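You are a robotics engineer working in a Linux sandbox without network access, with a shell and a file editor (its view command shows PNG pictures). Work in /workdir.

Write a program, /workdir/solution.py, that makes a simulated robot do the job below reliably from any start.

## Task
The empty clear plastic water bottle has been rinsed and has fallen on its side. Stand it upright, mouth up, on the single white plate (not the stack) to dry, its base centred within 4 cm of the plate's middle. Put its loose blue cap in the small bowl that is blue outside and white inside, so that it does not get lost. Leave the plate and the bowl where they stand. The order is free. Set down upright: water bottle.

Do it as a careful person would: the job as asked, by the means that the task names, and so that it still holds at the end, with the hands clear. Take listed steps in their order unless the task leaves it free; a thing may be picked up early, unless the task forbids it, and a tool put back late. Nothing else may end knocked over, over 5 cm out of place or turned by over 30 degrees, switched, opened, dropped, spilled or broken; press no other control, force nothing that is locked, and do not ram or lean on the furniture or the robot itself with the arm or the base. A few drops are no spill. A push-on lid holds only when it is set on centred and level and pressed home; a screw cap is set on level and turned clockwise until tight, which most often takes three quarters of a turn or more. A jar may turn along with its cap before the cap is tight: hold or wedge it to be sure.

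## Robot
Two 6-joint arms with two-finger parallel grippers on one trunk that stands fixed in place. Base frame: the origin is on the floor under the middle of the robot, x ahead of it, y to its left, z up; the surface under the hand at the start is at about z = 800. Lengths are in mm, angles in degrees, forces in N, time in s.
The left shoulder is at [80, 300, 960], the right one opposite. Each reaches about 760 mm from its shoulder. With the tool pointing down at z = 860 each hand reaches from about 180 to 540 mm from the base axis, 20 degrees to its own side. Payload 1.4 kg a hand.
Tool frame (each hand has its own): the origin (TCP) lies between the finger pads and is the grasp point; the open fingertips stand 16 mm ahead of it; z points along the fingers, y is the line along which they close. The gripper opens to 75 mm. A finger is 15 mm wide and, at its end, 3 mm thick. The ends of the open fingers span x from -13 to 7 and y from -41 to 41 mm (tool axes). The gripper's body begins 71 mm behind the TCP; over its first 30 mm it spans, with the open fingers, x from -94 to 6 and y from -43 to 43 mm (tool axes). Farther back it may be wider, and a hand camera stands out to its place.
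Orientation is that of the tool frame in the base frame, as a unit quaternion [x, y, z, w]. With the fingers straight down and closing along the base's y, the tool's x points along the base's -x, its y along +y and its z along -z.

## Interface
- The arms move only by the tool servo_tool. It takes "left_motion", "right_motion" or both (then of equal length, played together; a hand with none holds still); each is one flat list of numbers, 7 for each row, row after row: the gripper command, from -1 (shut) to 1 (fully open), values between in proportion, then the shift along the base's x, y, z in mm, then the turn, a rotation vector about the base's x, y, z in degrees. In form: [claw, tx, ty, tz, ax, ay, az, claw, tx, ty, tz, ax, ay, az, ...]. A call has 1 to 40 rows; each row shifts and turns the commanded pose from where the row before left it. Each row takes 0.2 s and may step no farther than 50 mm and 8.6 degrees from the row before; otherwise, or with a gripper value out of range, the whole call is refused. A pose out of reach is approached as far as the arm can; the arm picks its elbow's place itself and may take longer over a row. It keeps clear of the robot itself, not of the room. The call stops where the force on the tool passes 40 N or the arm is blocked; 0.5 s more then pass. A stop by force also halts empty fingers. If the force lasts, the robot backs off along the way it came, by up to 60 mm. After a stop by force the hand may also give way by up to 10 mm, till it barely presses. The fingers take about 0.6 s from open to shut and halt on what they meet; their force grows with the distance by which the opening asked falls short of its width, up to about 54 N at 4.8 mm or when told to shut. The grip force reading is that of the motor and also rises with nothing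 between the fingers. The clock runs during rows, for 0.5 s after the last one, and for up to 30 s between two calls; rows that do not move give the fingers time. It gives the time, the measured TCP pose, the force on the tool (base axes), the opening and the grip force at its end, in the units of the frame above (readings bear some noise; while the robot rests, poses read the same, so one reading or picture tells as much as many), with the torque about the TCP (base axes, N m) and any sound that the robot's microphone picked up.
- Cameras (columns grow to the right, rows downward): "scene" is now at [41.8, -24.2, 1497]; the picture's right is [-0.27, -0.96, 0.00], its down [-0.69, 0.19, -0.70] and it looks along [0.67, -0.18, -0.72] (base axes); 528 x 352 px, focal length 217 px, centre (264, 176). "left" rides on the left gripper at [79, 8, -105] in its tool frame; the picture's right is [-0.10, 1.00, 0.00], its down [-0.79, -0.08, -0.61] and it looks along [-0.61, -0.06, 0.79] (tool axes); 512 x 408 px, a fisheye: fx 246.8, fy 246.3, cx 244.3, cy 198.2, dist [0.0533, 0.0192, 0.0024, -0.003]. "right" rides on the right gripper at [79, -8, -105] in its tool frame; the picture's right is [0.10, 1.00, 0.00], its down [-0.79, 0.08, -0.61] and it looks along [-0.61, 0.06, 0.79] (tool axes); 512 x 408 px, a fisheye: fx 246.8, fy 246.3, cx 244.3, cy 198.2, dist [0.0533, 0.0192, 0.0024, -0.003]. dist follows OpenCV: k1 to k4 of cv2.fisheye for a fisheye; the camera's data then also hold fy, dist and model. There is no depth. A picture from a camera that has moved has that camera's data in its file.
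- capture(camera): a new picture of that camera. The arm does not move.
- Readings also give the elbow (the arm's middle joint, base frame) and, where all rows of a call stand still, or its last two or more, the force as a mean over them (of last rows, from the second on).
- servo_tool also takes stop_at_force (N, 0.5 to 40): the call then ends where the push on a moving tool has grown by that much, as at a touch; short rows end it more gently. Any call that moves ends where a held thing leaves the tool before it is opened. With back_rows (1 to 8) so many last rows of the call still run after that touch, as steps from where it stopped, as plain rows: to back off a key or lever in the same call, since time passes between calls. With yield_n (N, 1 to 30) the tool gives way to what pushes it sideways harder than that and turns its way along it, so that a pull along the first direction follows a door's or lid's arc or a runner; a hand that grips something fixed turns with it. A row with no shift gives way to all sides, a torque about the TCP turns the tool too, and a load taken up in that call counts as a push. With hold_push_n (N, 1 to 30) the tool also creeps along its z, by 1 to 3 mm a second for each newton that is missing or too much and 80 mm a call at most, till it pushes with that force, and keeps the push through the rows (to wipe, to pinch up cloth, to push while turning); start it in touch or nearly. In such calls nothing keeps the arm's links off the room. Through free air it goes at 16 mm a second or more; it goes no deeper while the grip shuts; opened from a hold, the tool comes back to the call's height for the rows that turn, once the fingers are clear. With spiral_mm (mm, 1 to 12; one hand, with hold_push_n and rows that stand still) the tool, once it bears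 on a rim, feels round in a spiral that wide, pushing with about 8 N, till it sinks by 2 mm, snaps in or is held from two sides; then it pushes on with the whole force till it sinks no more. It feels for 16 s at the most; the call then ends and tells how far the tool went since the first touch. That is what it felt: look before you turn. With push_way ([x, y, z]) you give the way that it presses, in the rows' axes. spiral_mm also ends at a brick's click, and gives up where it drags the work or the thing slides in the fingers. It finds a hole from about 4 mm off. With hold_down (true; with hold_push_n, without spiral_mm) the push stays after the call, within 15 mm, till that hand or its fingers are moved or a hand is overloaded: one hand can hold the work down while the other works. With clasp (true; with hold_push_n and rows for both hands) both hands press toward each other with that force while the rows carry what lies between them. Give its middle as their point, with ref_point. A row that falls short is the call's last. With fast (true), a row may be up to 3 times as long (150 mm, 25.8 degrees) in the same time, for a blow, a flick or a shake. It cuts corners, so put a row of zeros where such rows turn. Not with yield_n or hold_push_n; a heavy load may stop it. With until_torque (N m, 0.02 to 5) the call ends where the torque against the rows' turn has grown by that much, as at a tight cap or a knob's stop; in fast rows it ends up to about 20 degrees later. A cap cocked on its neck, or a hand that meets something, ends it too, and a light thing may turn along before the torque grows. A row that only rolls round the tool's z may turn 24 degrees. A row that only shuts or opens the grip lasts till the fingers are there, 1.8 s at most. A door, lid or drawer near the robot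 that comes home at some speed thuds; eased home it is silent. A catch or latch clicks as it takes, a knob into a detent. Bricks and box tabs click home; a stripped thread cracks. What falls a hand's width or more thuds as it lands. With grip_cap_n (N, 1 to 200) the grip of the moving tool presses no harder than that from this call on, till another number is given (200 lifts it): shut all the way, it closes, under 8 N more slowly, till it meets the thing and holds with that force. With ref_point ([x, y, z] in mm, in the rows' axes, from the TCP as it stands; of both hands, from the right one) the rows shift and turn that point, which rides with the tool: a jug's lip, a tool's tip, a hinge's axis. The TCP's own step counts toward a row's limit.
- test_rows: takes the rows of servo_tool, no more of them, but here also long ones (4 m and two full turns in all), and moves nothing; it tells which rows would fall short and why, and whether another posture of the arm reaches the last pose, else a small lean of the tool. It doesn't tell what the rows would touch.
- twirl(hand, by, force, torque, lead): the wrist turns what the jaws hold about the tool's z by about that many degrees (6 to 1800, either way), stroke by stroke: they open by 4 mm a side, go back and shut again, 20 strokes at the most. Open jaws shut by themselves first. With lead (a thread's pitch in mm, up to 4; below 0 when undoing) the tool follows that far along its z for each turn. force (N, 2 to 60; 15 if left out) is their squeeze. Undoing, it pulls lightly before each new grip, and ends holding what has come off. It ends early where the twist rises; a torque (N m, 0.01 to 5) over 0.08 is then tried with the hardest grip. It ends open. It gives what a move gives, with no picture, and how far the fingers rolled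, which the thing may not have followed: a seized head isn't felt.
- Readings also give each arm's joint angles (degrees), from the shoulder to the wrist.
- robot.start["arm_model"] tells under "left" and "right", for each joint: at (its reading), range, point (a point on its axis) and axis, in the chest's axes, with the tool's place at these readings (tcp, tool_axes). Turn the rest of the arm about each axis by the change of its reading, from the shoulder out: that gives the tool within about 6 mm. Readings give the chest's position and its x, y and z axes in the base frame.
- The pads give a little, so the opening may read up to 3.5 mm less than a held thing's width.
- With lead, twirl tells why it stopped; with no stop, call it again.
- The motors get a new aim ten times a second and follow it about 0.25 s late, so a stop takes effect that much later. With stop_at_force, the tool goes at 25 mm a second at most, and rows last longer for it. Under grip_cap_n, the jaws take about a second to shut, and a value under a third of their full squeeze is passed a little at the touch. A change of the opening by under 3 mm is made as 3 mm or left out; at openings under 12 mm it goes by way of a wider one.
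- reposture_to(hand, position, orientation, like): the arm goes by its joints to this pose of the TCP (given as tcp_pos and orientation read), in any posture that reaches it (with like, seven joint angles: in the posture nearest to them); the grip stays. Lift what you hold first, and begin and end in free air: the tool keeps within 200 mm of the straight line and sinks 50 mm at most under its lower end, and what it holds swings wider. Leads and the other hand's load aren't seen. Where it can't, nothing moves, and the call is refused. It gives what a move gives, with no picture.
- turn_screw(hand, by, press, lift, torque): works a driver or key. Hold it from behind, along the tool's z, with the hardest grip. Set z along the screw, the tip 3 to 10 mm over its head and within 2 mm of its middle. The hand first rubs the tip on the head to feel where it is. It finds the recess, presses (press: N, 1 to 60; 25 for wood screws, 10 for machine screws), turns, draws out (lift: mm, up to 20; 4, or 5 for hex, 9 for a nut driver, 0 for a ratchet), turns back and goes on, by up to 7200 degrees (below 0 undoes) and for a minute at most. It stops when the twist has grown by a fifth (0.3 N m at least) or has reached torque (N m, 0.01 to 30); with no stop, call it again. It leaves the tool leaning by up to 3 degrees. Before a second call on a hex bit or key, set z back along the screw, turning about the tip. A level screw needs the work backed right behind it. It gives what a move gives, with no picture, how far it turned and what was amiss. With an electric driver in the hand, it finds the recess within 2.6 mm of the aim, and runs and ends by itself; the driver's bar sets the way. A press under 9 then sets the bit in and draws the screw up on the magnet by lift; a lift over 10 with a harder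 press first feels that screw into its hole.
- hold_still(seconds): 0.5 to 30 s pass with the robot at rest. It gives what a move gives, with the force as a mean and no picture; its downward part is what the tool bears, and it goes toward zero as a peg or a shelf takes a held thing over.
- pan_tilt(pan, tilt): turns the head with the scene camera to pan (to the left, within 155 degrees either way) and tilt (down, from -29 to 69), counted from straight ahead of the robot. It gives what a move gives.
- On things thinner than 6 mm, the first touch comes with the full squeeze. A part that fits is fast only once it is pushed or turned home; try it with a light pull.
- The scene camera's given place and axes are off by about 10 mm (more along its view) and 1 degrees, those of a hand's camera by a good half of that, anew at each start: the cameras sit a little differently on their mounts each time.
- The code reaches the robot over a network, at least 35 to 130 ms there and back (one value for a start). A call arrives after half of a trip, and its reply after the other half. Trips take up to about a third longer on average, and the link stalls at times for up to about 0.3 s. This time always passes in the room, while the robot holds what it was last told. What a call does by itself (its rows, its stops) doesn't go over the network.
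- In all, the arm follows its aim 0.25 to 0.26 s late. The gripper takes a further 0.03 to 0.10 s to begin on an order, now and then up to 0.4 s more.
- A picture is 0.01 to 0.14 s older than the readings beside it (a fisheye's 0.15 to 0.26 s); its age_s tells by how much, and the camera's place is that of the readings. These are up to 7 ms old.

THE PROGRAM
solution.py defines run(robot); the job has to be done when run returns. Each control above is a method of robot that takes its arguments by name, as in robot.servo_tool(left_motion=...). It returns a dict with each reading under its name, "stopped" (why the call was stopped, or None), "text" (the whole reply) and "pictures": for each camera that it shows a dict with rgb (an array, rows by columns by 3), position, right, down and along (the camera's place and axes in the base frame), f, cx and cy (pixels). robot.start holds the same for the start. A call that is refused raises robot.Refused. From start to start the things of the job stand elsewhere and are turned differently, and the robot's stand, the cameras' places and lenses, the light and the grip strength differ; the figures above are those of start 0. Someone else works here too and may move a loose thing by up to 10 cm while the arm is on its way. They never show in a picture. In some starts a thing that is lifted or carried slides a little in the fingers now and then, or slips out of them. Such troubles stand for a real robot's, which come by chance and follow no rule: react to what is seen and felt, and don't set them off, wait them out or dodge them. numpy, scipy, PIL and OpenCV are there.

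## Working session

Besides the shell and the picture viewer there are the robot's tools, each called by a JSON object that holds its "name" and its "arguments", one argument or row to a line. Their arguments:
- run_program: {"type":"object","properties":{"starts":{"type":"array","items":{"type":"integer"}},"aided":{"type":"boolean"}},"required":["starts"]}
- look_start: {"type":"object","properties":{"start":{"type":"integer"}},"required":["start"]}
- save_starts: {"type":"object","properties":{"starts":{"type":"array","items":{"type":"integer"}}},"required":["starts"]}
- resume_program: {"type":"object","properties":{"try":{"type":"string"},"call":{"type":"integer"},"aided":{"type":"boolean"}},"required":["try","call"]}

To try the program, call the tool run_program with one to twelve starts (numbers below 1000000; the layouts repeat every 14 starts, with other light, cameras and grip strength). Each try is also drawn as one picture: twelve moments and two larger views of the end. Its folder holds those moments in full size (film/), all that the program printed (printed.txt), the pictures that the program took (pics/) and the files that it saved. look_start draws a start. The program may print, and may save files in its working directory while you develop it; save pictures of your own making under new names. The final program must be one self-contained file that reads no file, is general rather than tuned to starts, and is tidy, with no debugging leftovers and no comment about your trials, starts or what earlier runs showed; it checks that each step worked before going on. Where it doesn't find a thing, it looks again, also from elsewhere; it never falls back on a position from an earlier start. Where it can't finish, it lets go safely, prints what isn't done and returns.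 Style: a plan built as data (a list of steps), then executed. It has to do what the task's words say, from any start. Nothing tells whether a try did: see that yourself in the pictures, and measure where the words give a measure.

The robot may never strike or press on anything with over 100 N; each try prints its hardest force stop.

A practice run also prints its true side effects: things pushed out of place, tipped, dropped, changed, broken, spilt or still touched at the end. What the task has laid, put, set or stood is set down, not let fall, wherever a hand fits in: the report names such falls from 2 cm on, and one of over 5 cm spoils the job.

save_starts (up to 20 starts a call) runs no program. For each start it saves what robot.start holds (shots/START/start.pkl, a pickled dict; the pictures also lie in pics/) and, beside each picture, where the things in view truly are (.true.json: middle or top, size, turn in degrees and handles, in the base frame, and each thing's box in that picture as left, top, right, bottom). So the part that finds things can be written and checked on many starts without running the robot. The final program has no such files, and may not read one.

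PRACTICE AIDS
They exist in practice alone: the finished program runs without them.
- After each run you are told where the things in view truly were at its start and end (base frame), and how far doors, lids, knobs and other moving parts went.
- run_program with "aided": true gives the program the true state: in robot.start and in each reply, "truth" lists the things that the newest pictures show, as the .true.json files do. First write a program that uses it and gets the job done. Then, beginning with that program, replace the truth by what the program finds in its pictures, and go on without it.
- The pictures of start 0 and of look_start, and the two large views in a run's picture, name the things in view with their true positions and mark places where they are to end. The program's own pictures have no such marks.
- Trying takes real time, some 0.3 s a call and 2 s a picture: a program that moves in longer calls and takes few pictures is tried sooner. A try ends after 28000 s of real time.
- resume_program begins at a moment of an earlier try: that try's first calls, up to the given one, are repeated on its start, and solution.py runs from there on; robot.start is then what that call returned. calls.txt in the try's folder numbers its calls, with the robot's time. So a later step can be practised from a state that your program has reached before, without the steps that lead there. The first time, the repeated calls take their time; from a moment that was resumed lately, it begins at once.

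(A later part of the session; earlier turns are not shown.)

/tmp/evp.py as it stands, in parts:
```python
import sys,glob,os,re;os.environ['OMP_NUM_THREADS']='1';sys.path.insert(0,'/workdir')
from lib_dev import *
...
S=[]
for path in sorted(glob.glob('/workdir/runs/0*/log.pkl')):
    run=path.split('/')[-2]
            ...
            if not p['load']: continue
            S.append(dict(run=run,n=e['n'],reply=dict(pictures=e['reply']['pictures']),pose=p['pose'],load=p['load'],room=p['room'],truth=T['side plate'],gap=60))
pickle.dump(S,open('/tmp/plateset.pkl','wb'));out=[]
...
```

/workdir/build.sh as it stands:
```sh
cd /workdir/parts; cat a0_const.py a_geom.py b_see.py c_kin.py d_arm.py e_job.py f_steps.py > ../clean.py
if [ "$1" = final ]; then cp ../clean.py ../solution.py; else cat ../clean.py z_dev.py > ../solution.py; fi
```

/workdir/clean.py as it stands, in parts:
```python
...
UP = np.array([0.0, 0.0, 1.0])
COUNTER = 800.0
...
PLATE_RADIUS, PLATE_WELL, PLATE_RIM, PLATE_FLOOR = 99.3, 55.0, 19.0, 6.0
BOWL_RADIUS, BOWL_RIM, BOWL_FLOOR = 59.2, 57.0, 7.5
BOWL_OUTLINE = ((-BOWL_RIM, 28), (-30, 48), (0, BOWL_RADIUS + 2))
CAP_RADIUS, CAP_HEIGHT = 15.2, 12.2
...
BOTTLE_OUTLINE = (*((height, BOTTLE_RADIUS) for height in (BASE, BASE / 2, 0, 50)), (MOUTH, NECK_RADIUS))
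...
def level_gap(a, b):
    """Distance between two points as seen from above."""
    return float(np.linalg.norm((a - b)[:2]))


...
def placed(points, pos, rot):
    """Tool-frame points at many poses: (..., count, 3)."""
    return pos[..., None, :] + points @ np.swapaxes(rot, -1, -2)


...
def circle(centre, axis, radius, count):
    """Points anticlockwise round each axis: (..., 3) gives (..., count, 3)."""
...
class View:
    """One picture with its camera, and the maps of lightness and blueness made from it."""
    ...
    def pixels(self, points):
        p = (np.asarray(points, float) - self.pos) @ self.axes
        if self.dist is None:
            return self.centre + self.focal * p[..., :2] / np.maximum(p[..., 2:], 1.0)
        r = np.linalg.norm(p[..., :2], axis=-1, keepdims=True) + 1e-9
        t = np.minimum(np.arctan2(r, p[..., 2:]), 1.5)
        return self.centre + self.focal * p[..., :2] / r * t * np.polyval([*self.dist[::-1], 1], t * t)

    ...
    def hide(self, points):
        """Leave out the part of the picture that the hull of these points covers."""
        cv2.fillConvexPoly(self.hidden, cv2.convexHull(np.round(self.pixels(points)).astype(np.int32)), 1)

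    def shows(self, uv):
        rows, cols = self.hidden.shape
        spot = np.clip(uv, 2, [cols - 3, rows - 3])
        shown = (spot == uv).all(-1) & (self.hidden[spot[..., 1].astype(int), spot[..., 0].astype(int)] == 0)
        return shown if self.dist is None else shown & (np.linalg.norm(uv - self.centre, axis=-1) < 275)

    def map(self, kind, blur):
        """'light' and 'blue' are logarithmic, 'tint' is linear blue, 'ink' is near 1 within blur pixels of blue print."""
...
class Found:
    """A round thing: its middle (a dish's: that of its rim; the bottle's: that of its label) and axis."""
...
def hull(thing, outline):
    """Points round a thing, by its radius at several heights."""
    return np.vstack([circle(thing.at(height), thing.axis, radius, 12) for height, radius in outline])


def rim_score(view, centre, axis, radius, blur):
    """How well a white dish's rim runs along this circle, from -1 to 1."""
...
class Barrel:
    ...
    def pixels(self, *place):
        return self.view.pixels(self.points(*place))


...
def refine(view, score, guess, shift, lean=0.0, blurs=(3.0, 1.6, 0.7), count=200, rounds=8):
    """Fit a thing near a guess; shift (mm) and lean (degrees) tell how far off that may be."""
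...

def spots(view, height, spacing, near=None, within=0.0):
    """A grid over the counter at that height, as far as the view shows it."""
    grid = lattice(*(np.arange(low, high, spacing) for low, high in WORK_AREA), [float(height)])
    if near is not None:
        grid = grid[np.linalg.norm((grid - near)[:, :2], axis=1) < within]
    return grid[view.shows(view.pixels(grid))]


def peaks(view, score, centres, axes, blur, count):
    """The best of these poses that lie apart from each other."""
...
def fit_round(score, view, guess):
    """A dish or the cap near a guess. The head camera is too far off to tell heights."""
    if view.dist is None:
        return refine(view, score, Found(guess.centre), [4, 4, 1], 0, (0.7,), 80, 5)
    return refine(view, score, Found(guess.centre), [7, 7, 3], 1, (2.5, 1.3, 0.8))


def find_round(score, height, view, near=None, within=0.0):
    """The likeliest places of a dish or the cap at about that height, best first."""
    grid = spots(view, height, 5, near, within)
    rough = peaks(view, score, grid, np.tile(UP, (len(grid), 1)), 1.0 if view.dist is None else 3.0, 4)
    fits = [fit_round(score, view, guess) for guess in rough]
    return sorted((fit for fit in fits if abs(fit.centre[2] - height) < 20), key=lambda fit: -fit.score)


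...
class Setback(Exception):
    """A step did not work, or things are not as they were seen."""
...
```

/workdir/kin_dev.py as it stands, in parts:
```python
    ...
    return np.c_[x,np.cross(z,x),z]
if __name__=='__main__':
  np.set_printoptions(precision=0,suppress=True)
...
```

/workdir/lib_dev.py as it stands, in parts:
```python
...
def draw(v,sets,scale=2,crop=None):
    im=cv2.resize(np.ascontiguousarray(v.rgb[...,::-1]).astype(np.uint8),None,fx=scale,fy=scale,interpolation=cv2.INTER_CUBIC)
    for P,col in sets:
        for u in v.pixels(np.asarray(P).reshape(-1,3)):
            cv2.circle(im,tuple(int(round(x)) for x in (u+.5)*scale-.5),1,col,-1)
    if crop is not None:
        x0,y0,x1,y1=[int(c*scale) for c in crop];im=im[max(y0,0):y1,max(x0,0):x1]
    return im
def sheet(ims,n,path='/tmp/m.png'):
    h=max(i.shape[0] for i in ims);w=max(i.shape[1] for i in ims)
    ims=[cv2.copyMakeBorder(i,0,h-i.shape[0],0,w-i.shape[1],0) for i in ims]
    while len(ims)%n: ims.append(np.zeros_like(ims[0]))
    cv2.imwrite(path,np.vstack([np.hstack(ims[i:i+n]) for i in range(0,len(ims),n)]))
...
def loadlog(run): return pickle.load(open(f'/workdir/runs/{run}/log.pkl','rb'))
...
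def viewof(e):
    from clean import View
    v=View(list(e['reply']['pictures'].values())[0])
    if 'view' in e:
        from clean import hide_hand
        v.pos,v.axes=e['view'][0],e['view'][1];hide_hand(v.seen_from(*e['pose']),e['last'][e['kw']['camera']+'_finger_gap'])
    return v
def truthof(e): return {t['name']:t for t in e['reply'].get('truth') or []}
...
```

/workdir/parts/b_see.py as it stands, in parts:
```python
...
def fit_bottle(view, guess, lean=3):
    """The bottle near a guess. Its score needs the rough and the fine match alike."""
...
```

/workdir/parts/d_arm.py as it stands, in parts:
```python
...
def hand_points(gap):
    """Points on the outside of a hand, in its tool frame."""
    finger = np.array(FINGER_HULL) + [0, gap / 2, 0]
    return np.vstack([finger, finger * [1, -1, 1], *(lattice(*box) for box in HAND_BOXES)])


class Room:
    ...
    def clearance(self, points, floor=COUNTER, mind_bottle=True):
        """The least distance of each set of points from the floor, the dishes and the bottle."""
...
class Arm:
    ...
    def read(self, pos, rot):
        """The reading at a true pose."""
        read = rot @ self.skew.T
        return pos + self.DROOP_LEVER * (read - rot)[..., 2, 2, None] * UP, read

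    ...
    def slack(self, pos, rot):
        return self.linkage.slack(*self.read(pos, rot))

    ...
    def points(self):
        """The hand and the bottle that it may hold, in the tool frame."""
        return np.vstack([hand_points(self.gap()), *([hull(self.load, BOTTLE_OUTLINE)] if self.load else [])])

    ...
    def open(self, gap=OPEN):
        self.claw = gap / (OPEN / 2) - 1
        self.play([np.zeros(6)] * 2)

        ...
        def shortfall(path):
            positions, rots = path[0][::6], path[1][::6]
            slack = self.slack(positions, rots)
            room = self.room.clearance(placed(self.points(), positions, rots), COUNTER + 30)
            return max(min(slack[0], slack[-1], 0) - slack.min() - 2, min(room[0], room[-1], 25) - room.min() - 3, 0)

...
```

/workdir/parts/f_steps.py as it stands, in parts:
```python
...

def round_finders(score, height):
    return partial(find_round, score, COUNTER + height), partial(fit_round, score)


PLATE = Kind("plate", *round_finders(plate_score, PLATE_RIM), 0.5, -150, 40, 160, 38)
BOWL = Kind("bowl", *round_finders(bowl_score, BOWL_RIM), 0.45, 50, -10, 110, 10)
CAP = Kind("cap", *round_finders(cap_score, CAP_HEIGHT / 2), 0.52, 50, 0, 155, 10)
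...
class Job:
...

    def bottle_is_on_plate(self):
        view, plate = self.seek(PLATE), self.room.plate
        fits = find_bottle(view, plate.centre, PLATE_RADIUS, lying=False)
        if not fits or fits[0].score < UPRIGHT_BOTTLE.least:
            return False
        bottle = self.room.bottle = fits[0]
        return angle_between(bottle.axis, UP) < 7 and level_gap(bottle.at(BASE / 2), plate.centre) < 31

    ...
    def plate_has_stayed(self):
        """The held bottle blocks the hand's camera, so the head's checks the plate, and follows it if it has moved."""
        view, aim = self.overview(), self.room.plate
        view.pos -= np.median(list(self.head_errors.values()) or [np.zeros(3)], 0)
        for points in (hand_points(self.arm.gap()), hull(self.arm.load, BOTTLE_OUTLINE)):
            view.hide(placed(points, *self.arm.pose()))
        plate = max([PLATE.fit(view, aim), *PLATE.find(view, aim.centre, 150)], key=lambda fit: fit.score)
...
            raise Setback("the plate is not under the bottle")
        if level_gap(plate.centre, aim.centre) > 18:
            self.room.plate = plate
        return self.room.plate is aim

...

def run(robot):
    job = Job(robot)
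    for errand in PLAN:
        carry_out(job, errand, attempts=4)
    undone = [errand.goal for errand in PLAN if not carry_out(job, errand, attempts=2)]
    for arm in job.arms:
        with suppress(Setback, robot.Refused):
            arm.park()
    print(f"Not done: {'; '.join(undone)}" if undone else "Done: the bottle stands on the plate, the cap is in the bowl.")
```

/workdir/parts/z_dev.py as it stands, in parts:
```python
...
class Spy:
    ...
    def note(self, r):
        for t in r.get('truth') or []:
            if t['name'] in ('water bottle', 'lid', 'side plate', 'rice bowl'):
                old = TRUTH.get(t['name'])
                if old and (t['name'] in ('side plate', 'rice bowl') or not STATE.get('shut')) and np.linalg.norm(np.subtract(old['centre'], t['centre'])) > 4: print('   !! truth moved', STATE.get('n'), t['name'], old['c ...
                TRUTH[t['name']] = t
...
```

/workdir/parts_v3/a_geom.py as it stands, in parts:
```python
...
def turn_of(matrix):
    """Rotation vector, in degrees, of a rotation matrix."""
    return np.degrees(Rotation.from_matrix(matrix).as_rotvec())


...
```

```bash
cd /workdir && cat > /tmp/evp3.py <<'E'
exec(open('/tmp/evp2.py').read().split("def job")[0])
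for i,e in enumerate(S):
  for k in range(4):
    rng=np.random.default_rng(i*7+k)
    v=View(e['reply']['pictures']['scene']);t=np.array(e['truth']['centre'])+[0,0,9];v.pos+=rng.normal(0,3,3)*[1,1,0]
    for pts in (hand_points(60),hull(Found(**e['load']),BOTTLE_OUTLINE)): v.hide(placed(pts,*e['pose']))
    grid=spots(v,819,5,t,150);rough=peaks(v,plate_score,grid,np.tile(UP,(len(grid),1)),1.0,4)
    s=[refine(v,plate_score,g,[4,4,1],0,(0.7,),80,5).score for g in rough]
    if max(s)<0.55: print(e['run'],k,[((g.centre-t)[:2].round().tolist(),round(float(g.score),2)) for g in rough],np.array(s),'centre shown',v.shows(v.pixels(t[None])))
E
python3 /tmp/evp3.py
```

```text
010_start29 0 [([-93.0, -76.0], 0.19), ([-13.0, -41.0], 0.17), ([137.0, -56.0], 0.16), ([-93.0, -101.0], 0.14)] [0.19 0.17 0.15 0.16] centre shown [False]
010_start29 1 [([-18.0, -36.0], 0.18), ([132.0, -71.0], 0.16), ([132.0, -46.0], 0.16), ([-98.0, -76.0], 0.15)] [0.5  0.16 0.15 0.19] centre shown [False]
010_start29 2 [([-13.0, -41.0], 0.18), ([-93.0, -76.0], 0.17), ([132.0, -46.0], 0.16), ([132.0, -71.0], 0.16)] [0.2  0.19 0.15 0.16] centre shown [False]
010_start29 3 [([-8.0, -41.0], 0.17), ([-93.0, -76.0], 0.17), ([137.0, -46.0], 0.16), ([-88.0, -101.0], 0.15)] [0.17 0.19 0.15 0.16] centre shown [False]
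014_start57 3 [([-3.0, -36.0], 0.17), ([-28.0, -1.0], 0.11), ([-3.0, -71.0], 0.1), ([22.0, -41.0], 0.09)] [0.15 0.18 0.1  0.13] centre shown [False]
014_start58 1 [([-16.0, -36.0], 0.21), ([104.0, -96.0], 0.17), ([109.0, -61.0], 0.14), ([-31.0, 9.0], 0.14)] [0.2  0.19 0.16 0.49] centre shown [False]
```

```bash
cd /workdir && python3 - <<'E'
def sub(p,a,b):
    s=open('parts/'+p).read();assert s.count(a)==1,(p,a,s.count(a));open('parts/'+p,'w').write(s.replace(a,b))
sub('b_see.py','''def spots(view, height, spacing, near=None, within=0.0):
    """A grid over the counter at that height, as far as the view shows it."""''','''def spots(view, height, spacing, near, within, radius=0.0):
    """A grid over the counter at that height, as far as the view would show a thing of that radius there."""''')
sub('b_see.py','''    return grid[view.shows(view.pixels(grid))]
''','''    return grid[view.shows(view.pixels(circle(grid, UP, 0.7 * radius, 6))).sum(-1) >= 2]
''')
sub('b_see.py','''def find_round(score, height, view, near=None, within=0.0):
    """The likeliest places of a dish or the cap at about that height, best first."""
    grid = spots(view, height, 5, near, within)''','''def find_round(score, radius, height, view, near=None, within=0.0):
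    """The likeliest places of a dish or the cap at about that height, best first."""
    grid = spots(view, height, 5, near, within, radius)''')
sub('b_see.py','[4, 4, 1], 0, (0.7,), 80, 5)','[5, 5, 1], 0, (0.7,), 150, 6)')
sub('f_steps.py','''def round_finders(score, height):
    return partial(find_round, score, COUNTER + height),''','''def round_finders(score, radius, height):
    return partial(find_round, score, radius, COUNTER + height),''')
sub('f_steps.py','plate_score, PLATE_RIM)','plate_score, PLATE_RADIUS, PLATE_RIM)')
sub('f_steps.py','bowl_score, BOWL_RIM)','bowl_score, BOWL_RADIUS, BOWL_RIM)')
sub('f_steps.py','cap_score, CAP_HEIGHT / 2)','cap_score, CAP_RADIUS, CAP_HEIGHT / 2)')
sub('f_steps.py','''        plate = max([PLATE.fit(view, aim), *PLATE.find(view, aim.centre, 150)], key=lambda fit: fit.score)
        if plate.score < 0.85 * PLATE.least:
            raise Setback("the plate is not under the bottle")
        if level_gap(plate.centre, aim.centre) > 18:
            self.room.plate = plate
''','''        fits = PLATE.find(view, aim.centre, 150)
        if not fits or fits[0].score < 0.85 * PLATE.least:
            raise Setback("the plate is not under the bottle")
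        if level_gap(fits[0].centre, aim.centre) > 18:
            self.room.plate = fits[0]
''')
E
sh build.sh; python3 /tmp/evp.py | head -12;  python3 /tmp/evp.py | tail -1
cat > /tmp/evhead.py <<'E'
import sys,os,glob;os.environ['OMP_NUM_THREADS']='1';sys.path.insert(0,'/workdir')
from lib_dev import *
from clean import *
from multiprocessing import Pool
cv2.setNumThreads(1)
np.set_printoptions(precision=2,suppress=True,linewidth=200)
def job(run):
    L=loadlog(run);T={};out=[]
    for e in L:
        T.update(truthof(e))
        if e.get('name')!='capture': continue
        tr={'plate':np.array(T['side plate']['centre']),'bowl':np.array(T['rice bowl']['centre']),'cap':np.array(T['lid']['centre'])}
        if 'survey' in e['tag'] and e['n']<8:
            v=viewof(e)
            for k in (PLATE,BOWL,CAP):
                if k is CAP: v.hide(hull(bowl,BOWL_OUTLINE))
                fs=k.find(v);bowl=fs[0]
                out.append(('head '+k.name,run,e['n'],max([f.score for f in fs if level_gap(f.centre,tr[k.name])<50]+[0]),max([f.score for f in fs if level_gap(f.centre,tr[k.name])>=50]+[0]),0))
        elif 'view' in e and 'seek' in e['tag']:
            v=viewof(e);k=PLATE if 'bottle' in e['tag'] else BOWL if 'cap_is' in e['tag'] else CAP
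            if k is CAP: v.hide(hull(Found(**e['room']['bowl']),BOWL_OUTLINE))
            if 'find_bottle' in e['tag']: continue
            fs=k.find(v,tr[k.name],150)
            out.append(('hand '+k.name,run,e['n'],max([f.score for f in fs if level_gap(f.centre,tr[k.name])<20]+[0]),max([f.score for f in fs if level_gap(f.centre,tr[k.name])>=20]+[0]),level_gap(fs[0].centre,tr[k.name])))
    return out
if __name__=='__main__':
    runs=[p.split('/')[-2] for p in sorted(glob.glob('/workdir/runs/0*/log.pkl')) if p.split('/')[-2][:3] in ('010','013','014')]
    with Pool(2) as p: R=sum(p.map(job,runs),[])
    for k in sorted({r[0] for r in R}):
        r=[x for x in R if x[0]==k];a=np.array([x[3:] for x in r]);print(k,len(r),'true',np.sort(a[:,0])[:6],'false',np.sort(a[:,1])[-4:],'err',np.quantile(a[:,2],[.5,.9,1]),[x[1:3] for x in r if x[3]<x[4]+0.1])
E
python3 /tmp/evhead.py
```

```text
41
(0.23, 'start68', 49, [-90.0, 125.0], 0.19, 0.0)
(0.35, 'start64', 43, [112.0, 47.0], 0.32, 0.19)
(0.54, 'start29', 92, [-5.0, -2.0], 0.21, 0.48)
(0.57, 'start33', 47, [3.0, -3.0], 0, 0.55)
(0.59, 'start61', 48, [1.0, -1.0], 0, 0.55)
(0.62, 'start30', 46, [-2.0, -2.0], 0.29, 0.52)
(0.63, 'start22', 48, [-2.0, 3.0], 0.39, 0.52)
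(0.63, 'start63', 51, [1.0, 1.0], 0, 0.53)
(0.66, 'start60', 59, [-2.0, -3.0], 0, 0.55)
(0.69, 'start26', 50, [-5.0, -0.0], 0, 0.52)
(0.69, 'start53', 75, [0.0, 10.0], 0.26, 0.55)
false [0.29, 0.29, 0.31, 0.32, 0.32, 0.39]
hand bowl 105 true [0.56 0.56 0.56 0.56 0.57 0.57] false [0.17 0.17 0.17 0.18] err [ 3.03  5.16 10.34] []
hand cap 41 true [0.   0.71 0.71 0.73 0.73 0.74] false [0.45 0.46 0.49 0.6 ] err [ 3.04  7.23 28.78] [('013_start42', 29)]
hand plate 108 true [0.   0.52 0.52 0.53 0.53 0.54] false [0.4  0.42 0.43 0.56] err [ 3.95 11.08 27.67] [('014_start57', 45)]
head bowl 32 true [0.67 0.7  0.71 0.71 0.76 0.77] false [0.31 0.33 0.36 0.38] err [0. 0. 0.] []
head cap 32 true [0.71 0.73 0.73 0.75 0.75 0.75] false [0.72 0.72 0.73 0.73] err [0. 0. 0.] [('010_start26', 4), ('010_start28', 4), ('010_start30', 4), ('010_start34', 4), ('013_start42', 4), ('013_start52', 4), ('014_start60', 4)]
head plate 32 true [0.44 0.48 0.48 0.5  0.56 0.56] false [0.31 0.32 0.34 0.37] err [0. 0. 0.] []
```

```bash
cd /workdir && cat > /tmp/evpl.py <<'E'
exec(open('/tmp/evhead.py').read().split('def job')[0])
def job(run):
    L=loadlog(run);T={};out=[]
    for e in L:
        T.update(truthof(e))
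        if e.get('name')=='capture' and 'view' in e and e['tag'].startswith('bottle_is'):
            t=np.array(T['side plate']['centre'])+[0,0,9];v=viewof(e);fs=PLATE.find(v,t,150);f=fs[0]
            out.append((f.score,run,e['n'],f.centre-t,float(rim_score(v,f.centre[None],f.axis[None],PLATE_RADIUS,0.8)[0]),max([g.score for g in fs if level_gap(g.centre,f.centre)>40]+[0]),draw(v,[(circle(f.centre,f.axis,PLATE_RADIUS,64),(0,255,0)),(circle(t,UP,PLATE_RADIUS,32),(0,0,255))],0.95)))
    return out
if __name__=='__main__':
    runs=[p.split('/')[-2] for p in sorted(glob.glob('/workdir/runs/0*/log.pkl')) if p.split('/')[-2][:3] in ('010','013','014')]
    with Pool(2) as p: R=sum(p.map(job,runs),[])
    print('false',np.sort([r[5] for r in R])[-5:])
    A=sorted(R,key=lambda r:r[0])[:3]+sorted(R,key=lambda r:-np.linalg.norm(r[3][:2]))[:6]
    for r in A: print(r[:6])
    sheet([r[6] for r in A],3)
E
python3 /tmp/evpl.py; grep -A3 -E "^45 +look|^43 +look" runs/014_start57/trace.txt | cut -c1-160; grep -E " look " runs/014_start57/trace.txt | cut -c1-120 | tail -14
```

```text
false [0.38 0.39 0.4  0.42 0.43]
(0.5158442258834839, '010_start35', 194, array([-1.11,  0.82,  2.04]), 0.5158442258834839, 0.32445037364959717)
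(0.5168797629220145, '010_start35', 66, array([2.78, 3.27, 6.64]), 0.5168797629220145, 0.324187308549881)
(0.5285286643288353, '014_start61', 69, array([ 3.56, -4.82,  0.69]), 0.5285286643288353, 0.3386314809322357)
(0.5563993453979492, '014_start57', 45, array([  4.25, -27.34,  -7.89]), 0.5563993453979492, 0.26714056730270386)
(0.5925062298774719, '010_start34', 66, array([ -5.59, -11.7 ,  -1.64]), 0.5925062298774719, 0.312068909406662)
(0.6425980548469388, '013_start53', 56, array([-7.9 , -9.85, -0.52]), 0.6425980548469388, 0.2950552701950073)
(0.6349292993545532, '014_start57', 82, array([ -7.09, -10.18,   1.39]), 0.6349292993545532, 0.3024245500564575)
(0.5884338021278381, '010_start34', 72, array([ -5.8 , -10.87,   0.68]), 0.5884338021278381, 0.33641335368156433)
(0.691281795501709, '013_start53', 31, array([ -4.91, -10.85,  -0.6 ]), 0.691281795501709, 0.2628406882286072)
45   look bottle_is_on_plate/seek/view_of skew [-0.8  3.   1.3]
     sight plate 0.56 at [542.  19. 811.] err [  4.3 -27.3  -7.9] 
46 t80 left travel [ 496.  158. 1011.] err [ 0.1 -1.   0.9] 0.4deg slack 5 lean 18 gap 74.9
47   look find_bottle/seek/view_of skew [-1.3  2.9  1.3]
35   look carry_cap skew [-0.5 -0.9 -0.5]
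42   look cap_is_in_bowl/seek/view_of skew [-0.2 -0.6 -0.6]
45   look bottle_is_on_plate/seek/view_of skew [-0.8  3.   1.3]
47   look find_bottle/seek/view_of skew [-1.3  2.9  1.3]
50   look grasp_bottle/pick_bottle skew [1.3 2.5 3.1]
53   look grasp_bottle/pick_bottle skew [1.8 2.7 3.1]
55   look grasp_bottle/pick_bottle skew [1.7 2.3 3. ]
58   look grasp_bottle/pick_bottle/outer/held_bottle skew [1.9 2.2 3.3]
60   look turn_bottle/outer/held_bottle skew [-1.   3.7  1.3]
63   look lower_bottle/outer/held_bottle skew [-1.   3.5  1.3]
72   look lower_bottle/outer/held_bottle skew [-1.2  3.   1.4]
76   look bottle_is_on_plate/seek/view_of skew [-1.2  3.6  0.9]
79   look cap_is_in_bowl/seek/view_of skew [-0.2 -0.8 -0.8]
82   look bottle_is_on_plate/seek/view_of skew [-1.1  3.8  0.8]
```

View /tmp/m.png

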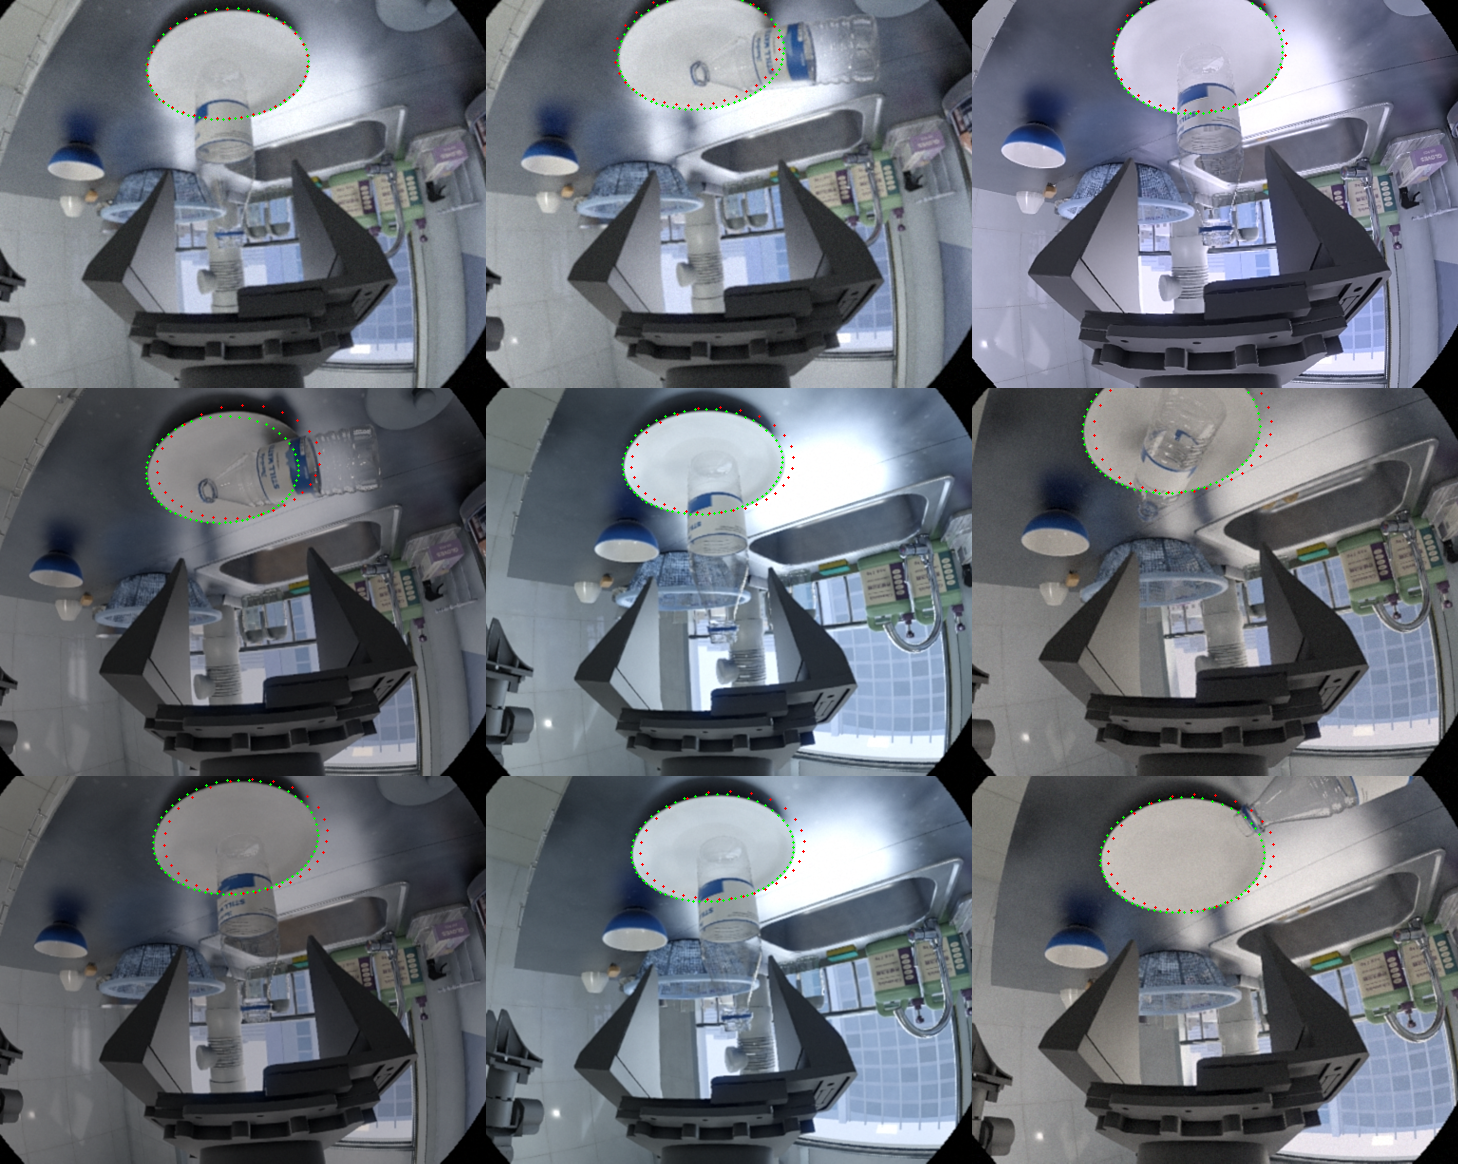

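```bash
cd /workdir && python3 - <<'E'
def sub(p,a,b):
    s=open('parts/'+p).read();assert s.count(a)==1,(p,a,s.count(a));open('parts/'+p,'w').write(s.replace(a,b))
sub('f_steps.py','PLATE_RIM), 0.5, -150','PLATE_RIM), 0.43, -150')
sub('f_steps.py','BOWL_RIM), 0.45, 50','BOWL_RIM), 0.4, 50')
sub('f_steps.py','0.85 * PLATE.least','PLATE.least')
E
sh build.sh; awk 'length>120{print FILENAME": "FNR": "$0}' parts/[a-f]*.py; python3 -m pyflakes clean.py 2>&1 | head; python3 - <<'E'
import ast,re
s=open('/workdir/clean.py').read();t=ast.parse(s)
names=set()
for n in ast.walk(t):
    if isinstance(n,(ast.FunctionDef,ast.ClassDef)): names.add(n.name)
    if isinstance(n,ast.Name) and isinstance(n.ctx,ast.Store): names.add(n.id)
    if isinstance(n,ast.alias): names.add(n.asname or n.name)
print([n for n in names if len(re.findall(r'\b'+re.escape(n)+r'\b',s))<2])
E
```

```text
parts/a_geom.py: 130:         """'light' and 'blue' are logarithmic, 'tint' is linear blue, 'ink' is near 1 within blur pixels of blue print."""
parts/b_see.py: 224:         rough = peaks(view, rough_bottle_score, np.repeat(grid, len(axes), 0), np.tile(axes, (len(grid), 1)), slack, count)
parts/b_see.py: 255:     slides = np.array(list(product(range(-18, 40, 3), [0], range(-4, 21, 4), range(-36, 37, 9), range(-18, 25, 6), [0])))
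parts/d_arm.py: 102:         doubt = 3.5 if self.looked_from is None else min(1.2 + np.linalg.norm(turn_of(rot @ self.looked_from.T)) / 40, 3)
parts/d_arm.py: 179:         if shortfall(path) > 15 or self.slack(pos, rot) < -5 or self.room.clearance(placed(self.points(), pos, rot)) < 5:
parts/f_steps.py: 341:     print(f"Not done: {'; '.join(undone)}" if undone else "Done: the bottle stands on the plate, the cap is in the bowl.")
python3.13: No module named pyflakes
['run']
```

```bash
cd /workdir && python3 - <<'E'
def sub(p,a,b):
    s=open('parts/'+p).read();assert s.count(a)==1,(p,a,s.count(a));open('parts/'+p,'w').write(s.replace(a,b))
sub('a_geom.py',""""'light' and 'blue' are logarithmic, 'tint' is linear blue, 'ink' is near 1 within blur pixels of blue print.\"\"\"""",""""'light' and 'blue' are logarithmic, 'tint' is linear blue, 'ink' is 1 within blur pixels of blue print.\"\"\"""")
sub('b_see.py','''        rough = peaks(view, rough_bottle_score, np.repeat(grid, len(axes), 0), np.tile(axes, (len(grid), 1)), slack, count)
        fits += [fit_bottle(view, guess, lean=7) for guess in rough]
''','''        poses = np.repeat(grid, len(axes), 0), np.tile(axes, (len(grid), 1))
        fits += [fit_bottle(view, guess, lean=7) for guess in peaks(view, rough_bottle_score, *poses, slack, count)]
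''')
sub('b_see.py','''    slides = np.array(list(product(range(-18, 40, 3), [0], range(-4, 21, 4), range(-36, 37, 9), range(-18, 25, 6), [0])))
''','''    along, outwards, roll, swing = range(-18, 40, 3), range(-4, 21, 4), range(-36, 37, 9), range(-18, 25, 6)
    slides = np.array(list(product(along, [0], outwards, roll, swing, [0])))
''')
sub('d_arm.py','''        doubt = 3.5 if self.looked_from is None else min(1.2 + np.linalg.norm(turn_of(rot @ self.looked_from.T)) / 40, 3)
''','''        doubt = 3.5
        if self.looked_from is not None:
            doubt = min(1.2 + np.linalg.norm(turn_of(rot @ self.looked_from.T)) / 40, 3)
''')
sub('d_arm.py','''        if shortfall(path) > 15 or self.slack(pos, rot) < -5 or self.room.clearance(placed(self.points(), pos, rot)) < 5:
''','''        fits_there = self.slack(pos, rot) >= -5 and self.room.clearance(placed(self.points(), pos, rot)) >= 5
        if shortfall(path) > 15 or not fits_there:
''')
sub('f_steps.py','''    print(f"Not done: {'; '.join(undone)}" if undone else "Done: the bottle stands on the plate, the cap is in the bowl.")''','''    if undone:
        print("Not done:", "; ".join(undone))
    else:
        print("Done: the bottle stands on the plate and the cap is in the bowl.")''')
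sub('f_steps.py','''def run(robot):
''','''def run(robot):
    """Work through the plan, then through it again: a later errand may have undone an earlier one."""
''')
E
sh build.sh final; awk 'length>120' solution.py | wc -l; wc -l solution.py; sed -n '/^# -* the job/,$p' solution.py
```

```text
0
1227 solution.py
# ---------------------------------------------------------------- the job

# How each thing is looked for: its finders, the score that it must reach, the y beyond which the left hand looks,
# and the hand's stance: how far over the thing it aims, from what distance and with what lean.
Kind = namedtuple("Kind", "name find fit least divide rise distance lean")


def round_finders(score, radius, height):
    return partial(find_round, score, radius, COUNTER + height), partial(fit_round, score)


PLATE = Kind("plate", *round_finders(plate_score, PLATE_RADIUS, PLATE_RIM), 0.43, -150, 40, 160, 38)
BOWL = Kind("bowl", *round_finders(bowl_score, BOWL_RADIUS, BOWL_RIM), 0.4, 50, -10, 110, 10)
CAP = Kind("cap", *round_finders(cap_score, CAP_RADIUS, CAP_HEIGHT / 2), 0.52, 50, 0, 155, 10)
BOTTLE = Kind("bottle", find_bottle, fit_bottle, 0.25, -50, 0, 170, 15)
UPRIGHT_BOTTLE = BOTTLE._replace(least=0.35, rise=-35, distance=160, lean=38)
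HEAD_POSES = ((-8, 55), (4, 60), (-22, 52))
SWEEP = [np.array([x, y, COUNTER + 45.0]) for y in (-100, 100, -300, 300, -480) for x in (440, 600)]


class Job:
    """The steps of the job. Each checks its own result, and raises Setback if that is not right."""

    def __init__(self, robot):
        self.robot, self.room = robot, Room()
        self.arms = [Arm(robot, name, self.room) for name in ("left", "right")]
        self.arm, self.head_poses = self.arms[0], cycle(HEAD_POSES)
        self.hints, self.head_errors = {}, {}
        self.taken_from = self.cap_in_hand = self.label = None

    def use(self, arm):
        if arm is not self.arm:
            self.arm.park()
        self.arm = arm
        return arm

    # Looking

    def overview(self):
        return View(self.robot.capture(camera="scene")["pictures"]["scene"])

    def survey(self):
        """Note from the head camera, with the arms out of the way, where each thing seems to be."""
        for arm in self.arms:
            arm.park()
        pan, tilt = next(self.head_poses)
        self.robot.pan_tilt(pan=pan, tilt=tilt)
        view = self.overview()
        for kind, outline in ((PLATE, None), (BOWL, BOWL_OUTLINE), (BOTTLE, BOTTLE_OUTLINE), (CAP, None)):
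            fits = self.hints[kind.name] = [fit for fit in kind.find(view) if fit.score > 0.5 * kind.least]
            setattr(self.room, kind.name, fits[0] if fits else None)
            if fits and outline:
                view.hide(hull(fits[0], outline))

    def view_of(self, kind, spot):
        """Bring a hand to where it sees that spot from well above the counter, and look."""
        left, right = self.arms
        arm = self.arm if self.arm.claw == -1 else self.use(left if spot[1] > kind.divide else right)
        stances = [arm.facing(spot + kind.rise * UP, pointing(arm.bearing(spot) + yaw, kind.lean), kind.distance + back)
                   for back in (0, 25, 50, 100) for yaw in (0, -35, 35)]
        arm.travel(*max(stances, key=lambda pose: min(
            self.room.clearance(placed(arm.points(), *pose), COUNTER + 95) - 35, 4 * arm.slack(*pose), 0)))
        return arm.look()

    def sight(self, kind, view, near, within=150):
        """Measure a thing that should be near that point, if this view shows it."""
        if kind is CAP:
            view.hide(hull(self.room.bowl, BOWL_OUTLINE))
        fits = kind.find(view, near, within)
        if not fits or fits[0].score < kind.least:
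            return None
        setattr(self.room, kind.name, fits[0])
        return fits[0]

    def seek(self, kind):
        """Look at a thing with a hand's camera: where it seemed to be, else all over the counter."""
        known, hints = getattr(self.room, kind.name), self.hints[kind.name]
        for spot in [fit.centre for fit in [known, *hints[1:3]] if fit] + SWEEP:
            for _ in range(3):
                view = self.view_of(kind, spot)
                fit = self.sight(kind, view, spot)
                if not fit:
                    break
                if level_gap(fit.centre, spot) < 50:
                    if hints and level_gap(fit.centre, hints[0].centre) < 45:
                        self.head_errors[kind.name] = (hints[0].centre - fit.centre) * [1, 1, 0]
                    return view
                spot = fit.centre
        raise Setback(f"the {kind.name} is not to be seen")

    def track(self, kind, view):
        """Measure a thing again from close by."""
        last = getattr(self.room, kind.name)
        fit = kind.fit(view, last)
        if fit.score < 0.45 * last.score or np.linalg.norm(fit.centre - last.centre) > 25:
            raise Setback(f"the {kind.name} is no longer where it was")
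        setattr(self.room, kind.name, fit)
        return fit

    def check_grip(self, gaps, name):
        if not gaps[0] < self.arm.gap() < gaps[1]:
            raise Setback(f"the {name} is not in the fingers")

    # The cap

    def cap_is_in_bowl(self):
        view, bowl = self.seek(BOWL), self.room.bowl
        cap = refine(view, cap_score, Found(bowl.at(BOWL_FLOOR + CAP_HEIGHT / 2 - BOWL_RIM)), [10, 10, 3], 8)
        return cap.score > 0.7 * CAP.least and level_gap(cap.centre, bowl.centre) < 35

    def find_cap(self):
        view = self.seek(CAP)
        if self.room.plate:
            self.sight(PLATE, view, self.room.plate.centre, 60)

    def grasp_cap(self):
        arm, rot = plan_cap_grasp(self.arms, self.room)
        self.use(arm).open(CAP_OPENING)
        arm.travel(*cap_grasp_pose(self.room.cap, rot, 65))
        for above in (22, 1.5):
            arm.slide(*cap_grasp_pose(self.track(CAP, arm.look()), rot, above))
        cap = self.track(CAP, arm.look())
        self.taken_from = pos, rot = arm.pose()
        self.cap_in_hand = cap.seen_from(pos, rot).centre * [1, 0, 1]
        arm.shut(CAP_SQUEEZE)
        self.check_grip(CAP_GAPS, "cap")
        arm.lift(45)
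        self.check_grip(CAP_GAPS, "cap")

    def bowl_pose(self, above):
        """The tool's pose that holds the cap that far above the bowl's floor."""
        floor = self.room.bowl.centre + (BOWL_FLOOR - BOWL_RIM) * UP
        rot = self.arm.facing(floor + 90 * UP, pointing(self.arm.bearing(floor), 18), 0)[1]
        return floor + (CAP_HEIGHT / 2 + above) * UP - rot @ self.cap_in_hand, rot

    def carry_cap(self):
        for _ in range(3):
            aim = self.room.bowl.centre
            self.arm.travel(*self.bowl_pose(80))
            self.check_grip(CAP_GAPS, "cap")
            if not self.sight(BOWL, self.arm.look(), aim):
                self.seek(BOWL)
            elif level_gap(self.room.bowl.centre, aim) < 20:
                return
        raise Setback("the bowl is not under the cap")

    def lower_cap(self):
        self.arm.slide(*self.bowl_pose(3))
        self.check_grip(CAP_GAPS, "cap")

    def release_cap(self):
        self.arm.open(CAP_RELEASE)
        self.arm.lift(75)
        self.arm.open()

    # The bottle

    def bottle_is_on_plate(self):
        view, plate = self.seek(PLATE), self.room.plate
        fits = find_bottle(view, plate.centre, PLATE_RADIUS, lying=False)
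        if not fits or fits[0].score < UPRIGHT_BOTTLE.least:
            return False
        bottle = self.room.bottle = fits[0]
        return angle_between(bottle.axis, UP) < 7 and level_gap(bottle.at(BASE / 2), plate.centre) < 31

    def find_bottle(self):
        view = self.seek(UPRIGHT_BOTTLE if self.room.bottle and self.room.bottle.axis[2] > 0.6 else BOTTLE)
        view.hide(hull(self.room.bottle, BOTTLE_OUTLINE))
        self.sight(PLATE, view, self.room.plate.centre, 60)

    def pick_bottle(self, grips):
        grasp = plan_bottle_grasp(self.arms, self.room.bottle, grips)
        if grasp.margin < -2:
            raise Setback("no grasp reaches the bottle")
        arm = self.use(grasp.arm)
        arm.open()
        arm.travel(*arm.facing(*bottle_grasp_pose(self.room.bottle, grasp.grip, grasp.inward), 105))
        grasp = plan_bottle_grasp([arm], self.track(BOTTLE, arm.look()), [grasp.grip])
        for distance in (52, -grasp.deeper):
            arm.slide(*arm.facing(*bottle_grasp_pose(self.room.bottle, grasp.grip, grasp.inward), distance))
            view = arm.look()
            self.track(BOTTLE, view)
        self.taken_from = pos, rot = arm.pose()
        held = self.room.bottle.seen_from(pos, rot)
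        if np.linalg.norm(held.at(grasp.grip.height) - [0, 0, 5]) > 14:
            raise Setback("the bottle is not between the fingers")
        self.label = view.seen_from(pos, rot), held
        arm.shut(BOTTLE_SQUEEZE)
        arm.load, self.room.bottle = Found(held.centre * [1, 0, 1], held.axis * [1, 0, 1]), None
        self.check_grip(BOTTLE_GAPS, "bottle")
        arm.lift(50)
        self.held_bottle()
        return grasp

    def held_bottle(self):
        """Measure how the bottle sits in the fingers now."""
        self.check_grip(BOTTLE_GAPS, "bottle")
        view, pose = self.arm.look(), self.arm.pose()
        fit = follow_label(*self.label, view.seen_from(*pose))
        if fit.score < 0.45:
            raise Setback("the bottle has shifted in the fingers")
        self.arm.load = fit
        return fit.carried(*pose)

    def bring_bottle_round(self):
        """If no standing grip can take the bottle as it lies, lay it over the plate in a handier direction."""
        if plan_bottle_grasp(self.arms, self.room.bottle, STANDING_GRIPS).margin > 0:
            return
        grasp = self.pick_bottle(TURNING_GRIPS)
        pos, rot = plan_laying_pose(self.arms, grasp)
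        self.arm.travel(*self.arm.facing(pos + 30 * UP, rot, 0))
        self.held_bottle()
        self.arm.touch_down(70)
        self.release_bottle()
        self.find_bottle()

    def grasp_bottle(self):
        self.pick_bottle(STANDING_GRIPS)

    def plate_pose(self, above):
        """The tool's pose that holds the bottle upright that far above the plate's middle."""
        yaw, margin = best_standing_yaw(self.arm, self.arm.load)
        if margin < -2:
            raise Setback("the bottle cannot be stood from this grip")
        return standing_pose(self.arm.load, self.room.plate_floor() + above * UP, yaw)

    def plate_has_stayed(self):
        """The held bottle blocks the hand's camera, so the head's checks the plate, and follows it if it has moved."""
        view, aim = self.overview(), self.room.plate
        view.pos -= np.median(list(self.head_errors.values()) or [np.zeros(3)], 0)
        for points in (hand_points(self.arm.gap()), hull(self.arm.load, BOTTLE_OUTLINE)):
            view.hide(placed(points, *self.arm.pose()))
        fits = PLATE.find(view, aim.centre, 150)
        if not fits or fits[0].score < PLATE.least:
            raise Setback("the plate is not under the bottle")
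        if level_gap(fits[0].centre, aim.centre) > 18:
            self.room.plate = fits[0]
        return self.room.plate is aim

    def turn_bottle(self):
        for _ in range(3):
            self.arm.travel(*self.plate_pose(42))
            self.held_bottle()
            if self.plate_has_stayed():
                return
        raise Setback("the plate is not under the bottle")

    def lower_bottle(self):
        for _ in range(4):
            self.arm.slide(*self.plate_pose(22), pace=10, within=4)
            if angle_between(self.held_bottle().axis, UP) < 2.5:
                break
        self.arm.touch_down(60)
        if angle_between(self.held_bottle().axis, UP) > 6:
            raise Setback("the bottle leans")

    def release_bottle(self):
        arm = self.arm
        self.room.bottle, arm.load = arm.load.carried(*arm.pose()), None
        arm.open()
        arm.back_off(70)

    # After a setback

    def holding(self):
        return self.arm.claw == -1 and self.arm.gap() > 8

    def settle(self):
        self.arm.play([np.zeros(6)] * 6)

    def take_back(self):
        """Carry a thing that is still held firmly back to where it was taken."""
        arm = self.arm
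        if self.holding() and (arm.load is None or arm.gap() > BOTTLE_GAPS[0]):
            pos, rot = self.taken_from
            arm.lift(np.clip(COUNTER + 90 - arm.pose()[0][2], 5, 75))
            arm.travel(*arm.facing(pos + 45 * UP, rot, 0))
            arm.slide(pos + 20 * UP, rot, within=4)

    def set_down(self):
        if self.holding():
            self.arm.touch_down(140)

    def let_go(self):
        if self.holding():
            self.arm.open(OPEN if self.arm.load or self.arm.gap() > CAP_GAPS[1] else CAP_RELEASE)
        self.arm.load = None

    def withdraw(self):
        self.arm.back_off(70)

    def open_hand(self):
        self.arm.open()


# ---------------------------------------------------------------- the plan

Errand = namedtuple("Errand", "goal is_done steps")
PLAN = [
    Errand("put the cap in the bowl", Job.cap_is_in_bowl,
           [Job.find_cap, Job.grasp_cap, Job.carry_cap, Job.lower_cap, Job.release_cap]),
    Errand("stand the bottle on the plate", Job.bottle_is_on_plate,
           [Job.find_bottle, Job.bring_bottle_round, Job.grasp_bottle, Job.turn_bottle, Job.lower_bottle,
            Job.release_bottle]),
]
RECOVERY = [Job.settle, Job.take_back, Job.set_down, Job.let_go, Job.withdraw, Job.open_hand]


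def carry_out(job, errand, attempts):
    """Work at an errand until a look shows it done; after a setback, let go and start from a new survey."""
    for _ in range(attempts):
        try:
            if not job.hints:
                job.survey()
            if errand.is_done(job):
                return True
            for step in errand.steps:
                step(job)
            if errand.is_done(job):
                return True
            raise Setback("the result does not look right")
        except (Setback, job.robot.Refused) as setback:
            print(f"Setback while trying to {errand.goal}: {setback}")
            job.hints = {}
            for step in RECOVERY:
                with suppress(Setback, job.robot.Refused):
                    step(job)
    return False


def run(robot):
    """Work through the plan, then through it again: a later errand may have undone an earlier one."""
    job = Job(robot)
    for errand in PLAN:
        carry_out(job, errand, attempts=4)
    undone = [errand.goal for errand in PLAN if not carry_out(job, errand, attempts=2)]
    for arm in job.arms:
        with suppress(Setback, robot.Refused):
            arm.park()
    if undone:
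        print("Not done:", "; ".join(undone))
    else:
        print("Done: the bottle stands on the plate and the cap is in the bowl.")
```

```bash
cd /workdir && sed -n '/^61 t116/,$p' runs/014_start67/trace.txt | cut -c1-230 | grep -v -E "grasp left"; grep -E "held bottle|stayed|on plate|sight plate" runs/014_start64/trace.txt | tail -9 | cut -c1-200
```

```text
61 t116 left travel [485.  -6. 986.] err [ 3.  -0.9  2.3] 0.6deg slack 43 lean 38 gap 75.0
62   look bottle_is_on_plate/seek/view_of skew [-1.6  4.6  2.2]
     sight plate 0.69 at [544. -77. 819.] err [ -3.9 -10.2   0.4] 
63 t120 left travel [ 516.  177. 1003.] err [-0.1  0.   0.2] 0.2deg slack 4 lean 16 gap 75.0
64   look find_bottle/seek/view_of skew [-1.6  4.4  2. ]
     sight bottle 0.63 at [550. 141. 832.] err [7.6 1.  0.2] tilt 92.1/92 hd -92
     sight plate 0.97 at [556. -65. 821.] err [8.2 2.1 1.5] 
65 grip 1.00 -> 75.0 0.0
66 t129 left travel [518. 112. 935.] err [ 0.1  0.4 -2.4] 0.6deg slack 6 lean 21 gap 75.0
67   look grasp_bottle/pick_bottle skew [2.3 4.1 2.9]
     track bottle 0.74 at [545. 135. 837.] err [ 2.7 -5.1  4.8] tilt 92.2/92 hd -92
69 t132 left slide [531. 117. 890.] err [-0.6  0.8 -0.8] 0.3deg slack 14 lean 20 gap 75.0
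70   look grasp_bottle/pick_bottle skew [2.3 4.1 3.2]
     track bottle 0.73 at [543. 137. 835.] err [ 1.3 -2.6  3.3] tilt 92.6/92 hd -92
73 t137 left slide [543. 133. 835.] err [-1.7  0.1 -2. ] 0.4deg slack 25 lean 20 gap 75.0
74   look grasp_bottle/pick_bottle skew [2.7 3.9 3. ]
     track bottle 0.61 at [540. 135. 834.] err [-1.7 -5.4  2.4] tilt 92.3/92 hd -93
75 grip -1.00 -> 61.2 5.1
76 t142 left slide [543. 133. 887.] err [-0.1  0.1 -5. ] 0.5deg slack 14 lean 20 gap 60.6
77   look grasp_bottle/pick_bottle/outer/held_bottle skew [2.9 3.9 3.2]
     held bottle 0.88 at [544. 127. 878.] err [ 1.5 -7.   1.3] tilt 93.1/95 hd -93 grip [-11.3   1.    1.3] slant [ -1.7 -12.2]
78 t150 left travel [553. -63. 948.] err [-0.6  0.8 -1.4] 0.6deg slack 42 lean 78 gap 60.6
79   look turn_bottle/outer/held_bottle skew [-0.5  4.9  2.2]
     held bottle 0.73 at [556. -67. 944.] err [-7.8 -8.1 -1. ] tilt 1.8/3 hd -37 grip [-8.2 -1.1  4.3] slant [ -1.9 -12.2]
     stayed True plate 0.97 at [556. -65. 821.] err [8.2 2.1 1.5]  [array([13.1, -1.1,  0. ]), array([15.7,  2.4,  0. ]), array([21.3, 13.9,  0. ]), array([12.3,  6.2,  0. ])]
81 t153 left slide [552. -61. 932.] err [-0.  -0.6 -0. ] 0.1deg slack 37 lean 78 gap 60.6
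82   look lower_bottle/outer/held_bottle skew [-1.   5.4  2. ]
     held bottle 0.75 at [556. -65. 932.] err [-7.9 -7.4 -3. ] tilt 0.6/2 hd -59 grip [-7.9 -1.1  4.3] slant [ -2.1 -12.1]
91 touched [964.4, 954.8, 954.8, 951.1, 946.5, 942.0, 939.1, 934.9, 932.8, 932.4, 932.5, 933.3]
92   look lower_bottle/outer/held_bottle skew [-1.1  5.   2.3]
     held bottle 0.72 at [558. -68. 913.] err [-7.8 -8.   0.3] tilt 1.6/1 hd 153 grip [-9.  -2.1  4.8] slant [ -2. -12.]
93 grip 1.00 -> 74.7 0.1
95 t170 left slide [497. -22. 921.] err [-1.2 -1.2  0.4] 0.5deg slack 25 lean 79 gap 74.7
96 t172 left travel [477.  -7. 987.] err [ 0.9  1.6 -0.9] 0.1deg slack 44 lean 38 gap 74.7
97   look bottle_is_on_plate/seek/view_of skew [-1.5  4.9  2.1]
     sight plate 0.64 at [544. -75. 820.] err [-4.1 -8.   0.6] 
98 t178 left travel [ 330.  435. 1000.] err [ 0.2 -0.1 -2.3] 0.3deg slack 17 lean 15 gap 74.7
99 t180 right travel [ 506. -326.  956.] err [-1.2  0.1  1.1] 0.3deg slack 3 lean 10 gap 74.7
100   look cap_is_in_bowl/seek/view_of skew [-0.2  0.5 -1.5]
     sight bowl 0.57 at [ 517. -327.  855.] err [ 2.6  1.6 -2.1] 
101 t183 right travel [ 330. -435. 1000.] err [-0.8  0.4  0.3] 0.1deg slack 14 lean 15 gap 74.7
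102 t187 left travel [466. -15. 986.] err [ 1.  -0.1  0.8] 0.3deg slack 44 lean 38 gap 74.7
103   look bottle_is_on_plate/seek/view_of skew [-1.5  4.9  1.9]
     sight plate 0.63 at [543. -77. 819.] err [-4.8 -9.9  0.1] 
104 t193 left travel [ 330.  435. 1000.] err [ 0.7  0.4 -1.2] 0.2deg slack 17 lean 15 gap 74.7
Done: the bottle stands on the plate, the cap is in the bowl.
     sight plate 0.73 at [567. -72. 819.] err [0.3 2.4 0.2] 
     sight plate 0.84 at [565. -67. 819.] err [-1.8  7.3 -0. ] 
     held bottle 0.82 at [538.  90. 889.] err [ 3.2  3.4 -3.1] tilt 89.9/89 hd -93 grip [-26.1  -2.3   3.1] slant [ -1.9 -12.1]
     held bottle 0.79 at [567. -68. 966.] err [12.9 -3.3  4.1] tilt 1.9/2 hd 149 grip [-27.9  -1.5   6.3] slant [ -1.1 -12.1]
     stayed True plate 0.84 at [565. -67. 819.] err [-1.8  7.3 -0. ]  [array([-15.5,   6.7,  -0. ]), array([-16.5,   8.5,   0. ]), array([-23.3,  -2.8,  -0. ]), array([-20.7, -11.8,  -0. ])]
     held bottle 0.78 at [563. -68. 934.] err [13.3 -2.6  3.7] tilt 0.3/1 hd -136 grip [-27.6  -1.9   6.6] slant [ -1.7 -12.1]
     held bottle 0.80 at [566. -68. 916.] err [13.2 -2.6  3.2] tilt 1.0/1 hd 125 grip [-28.2  -1.6   6.4] slant [ -1.4 -12.1]
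     sight plate 0.64 at [568. -71. 821.] err [1.3 3.1 2.4] 
     sight plate 0.62 at [570. -72. 821.] err [2.5 2.5 2.3] 
```

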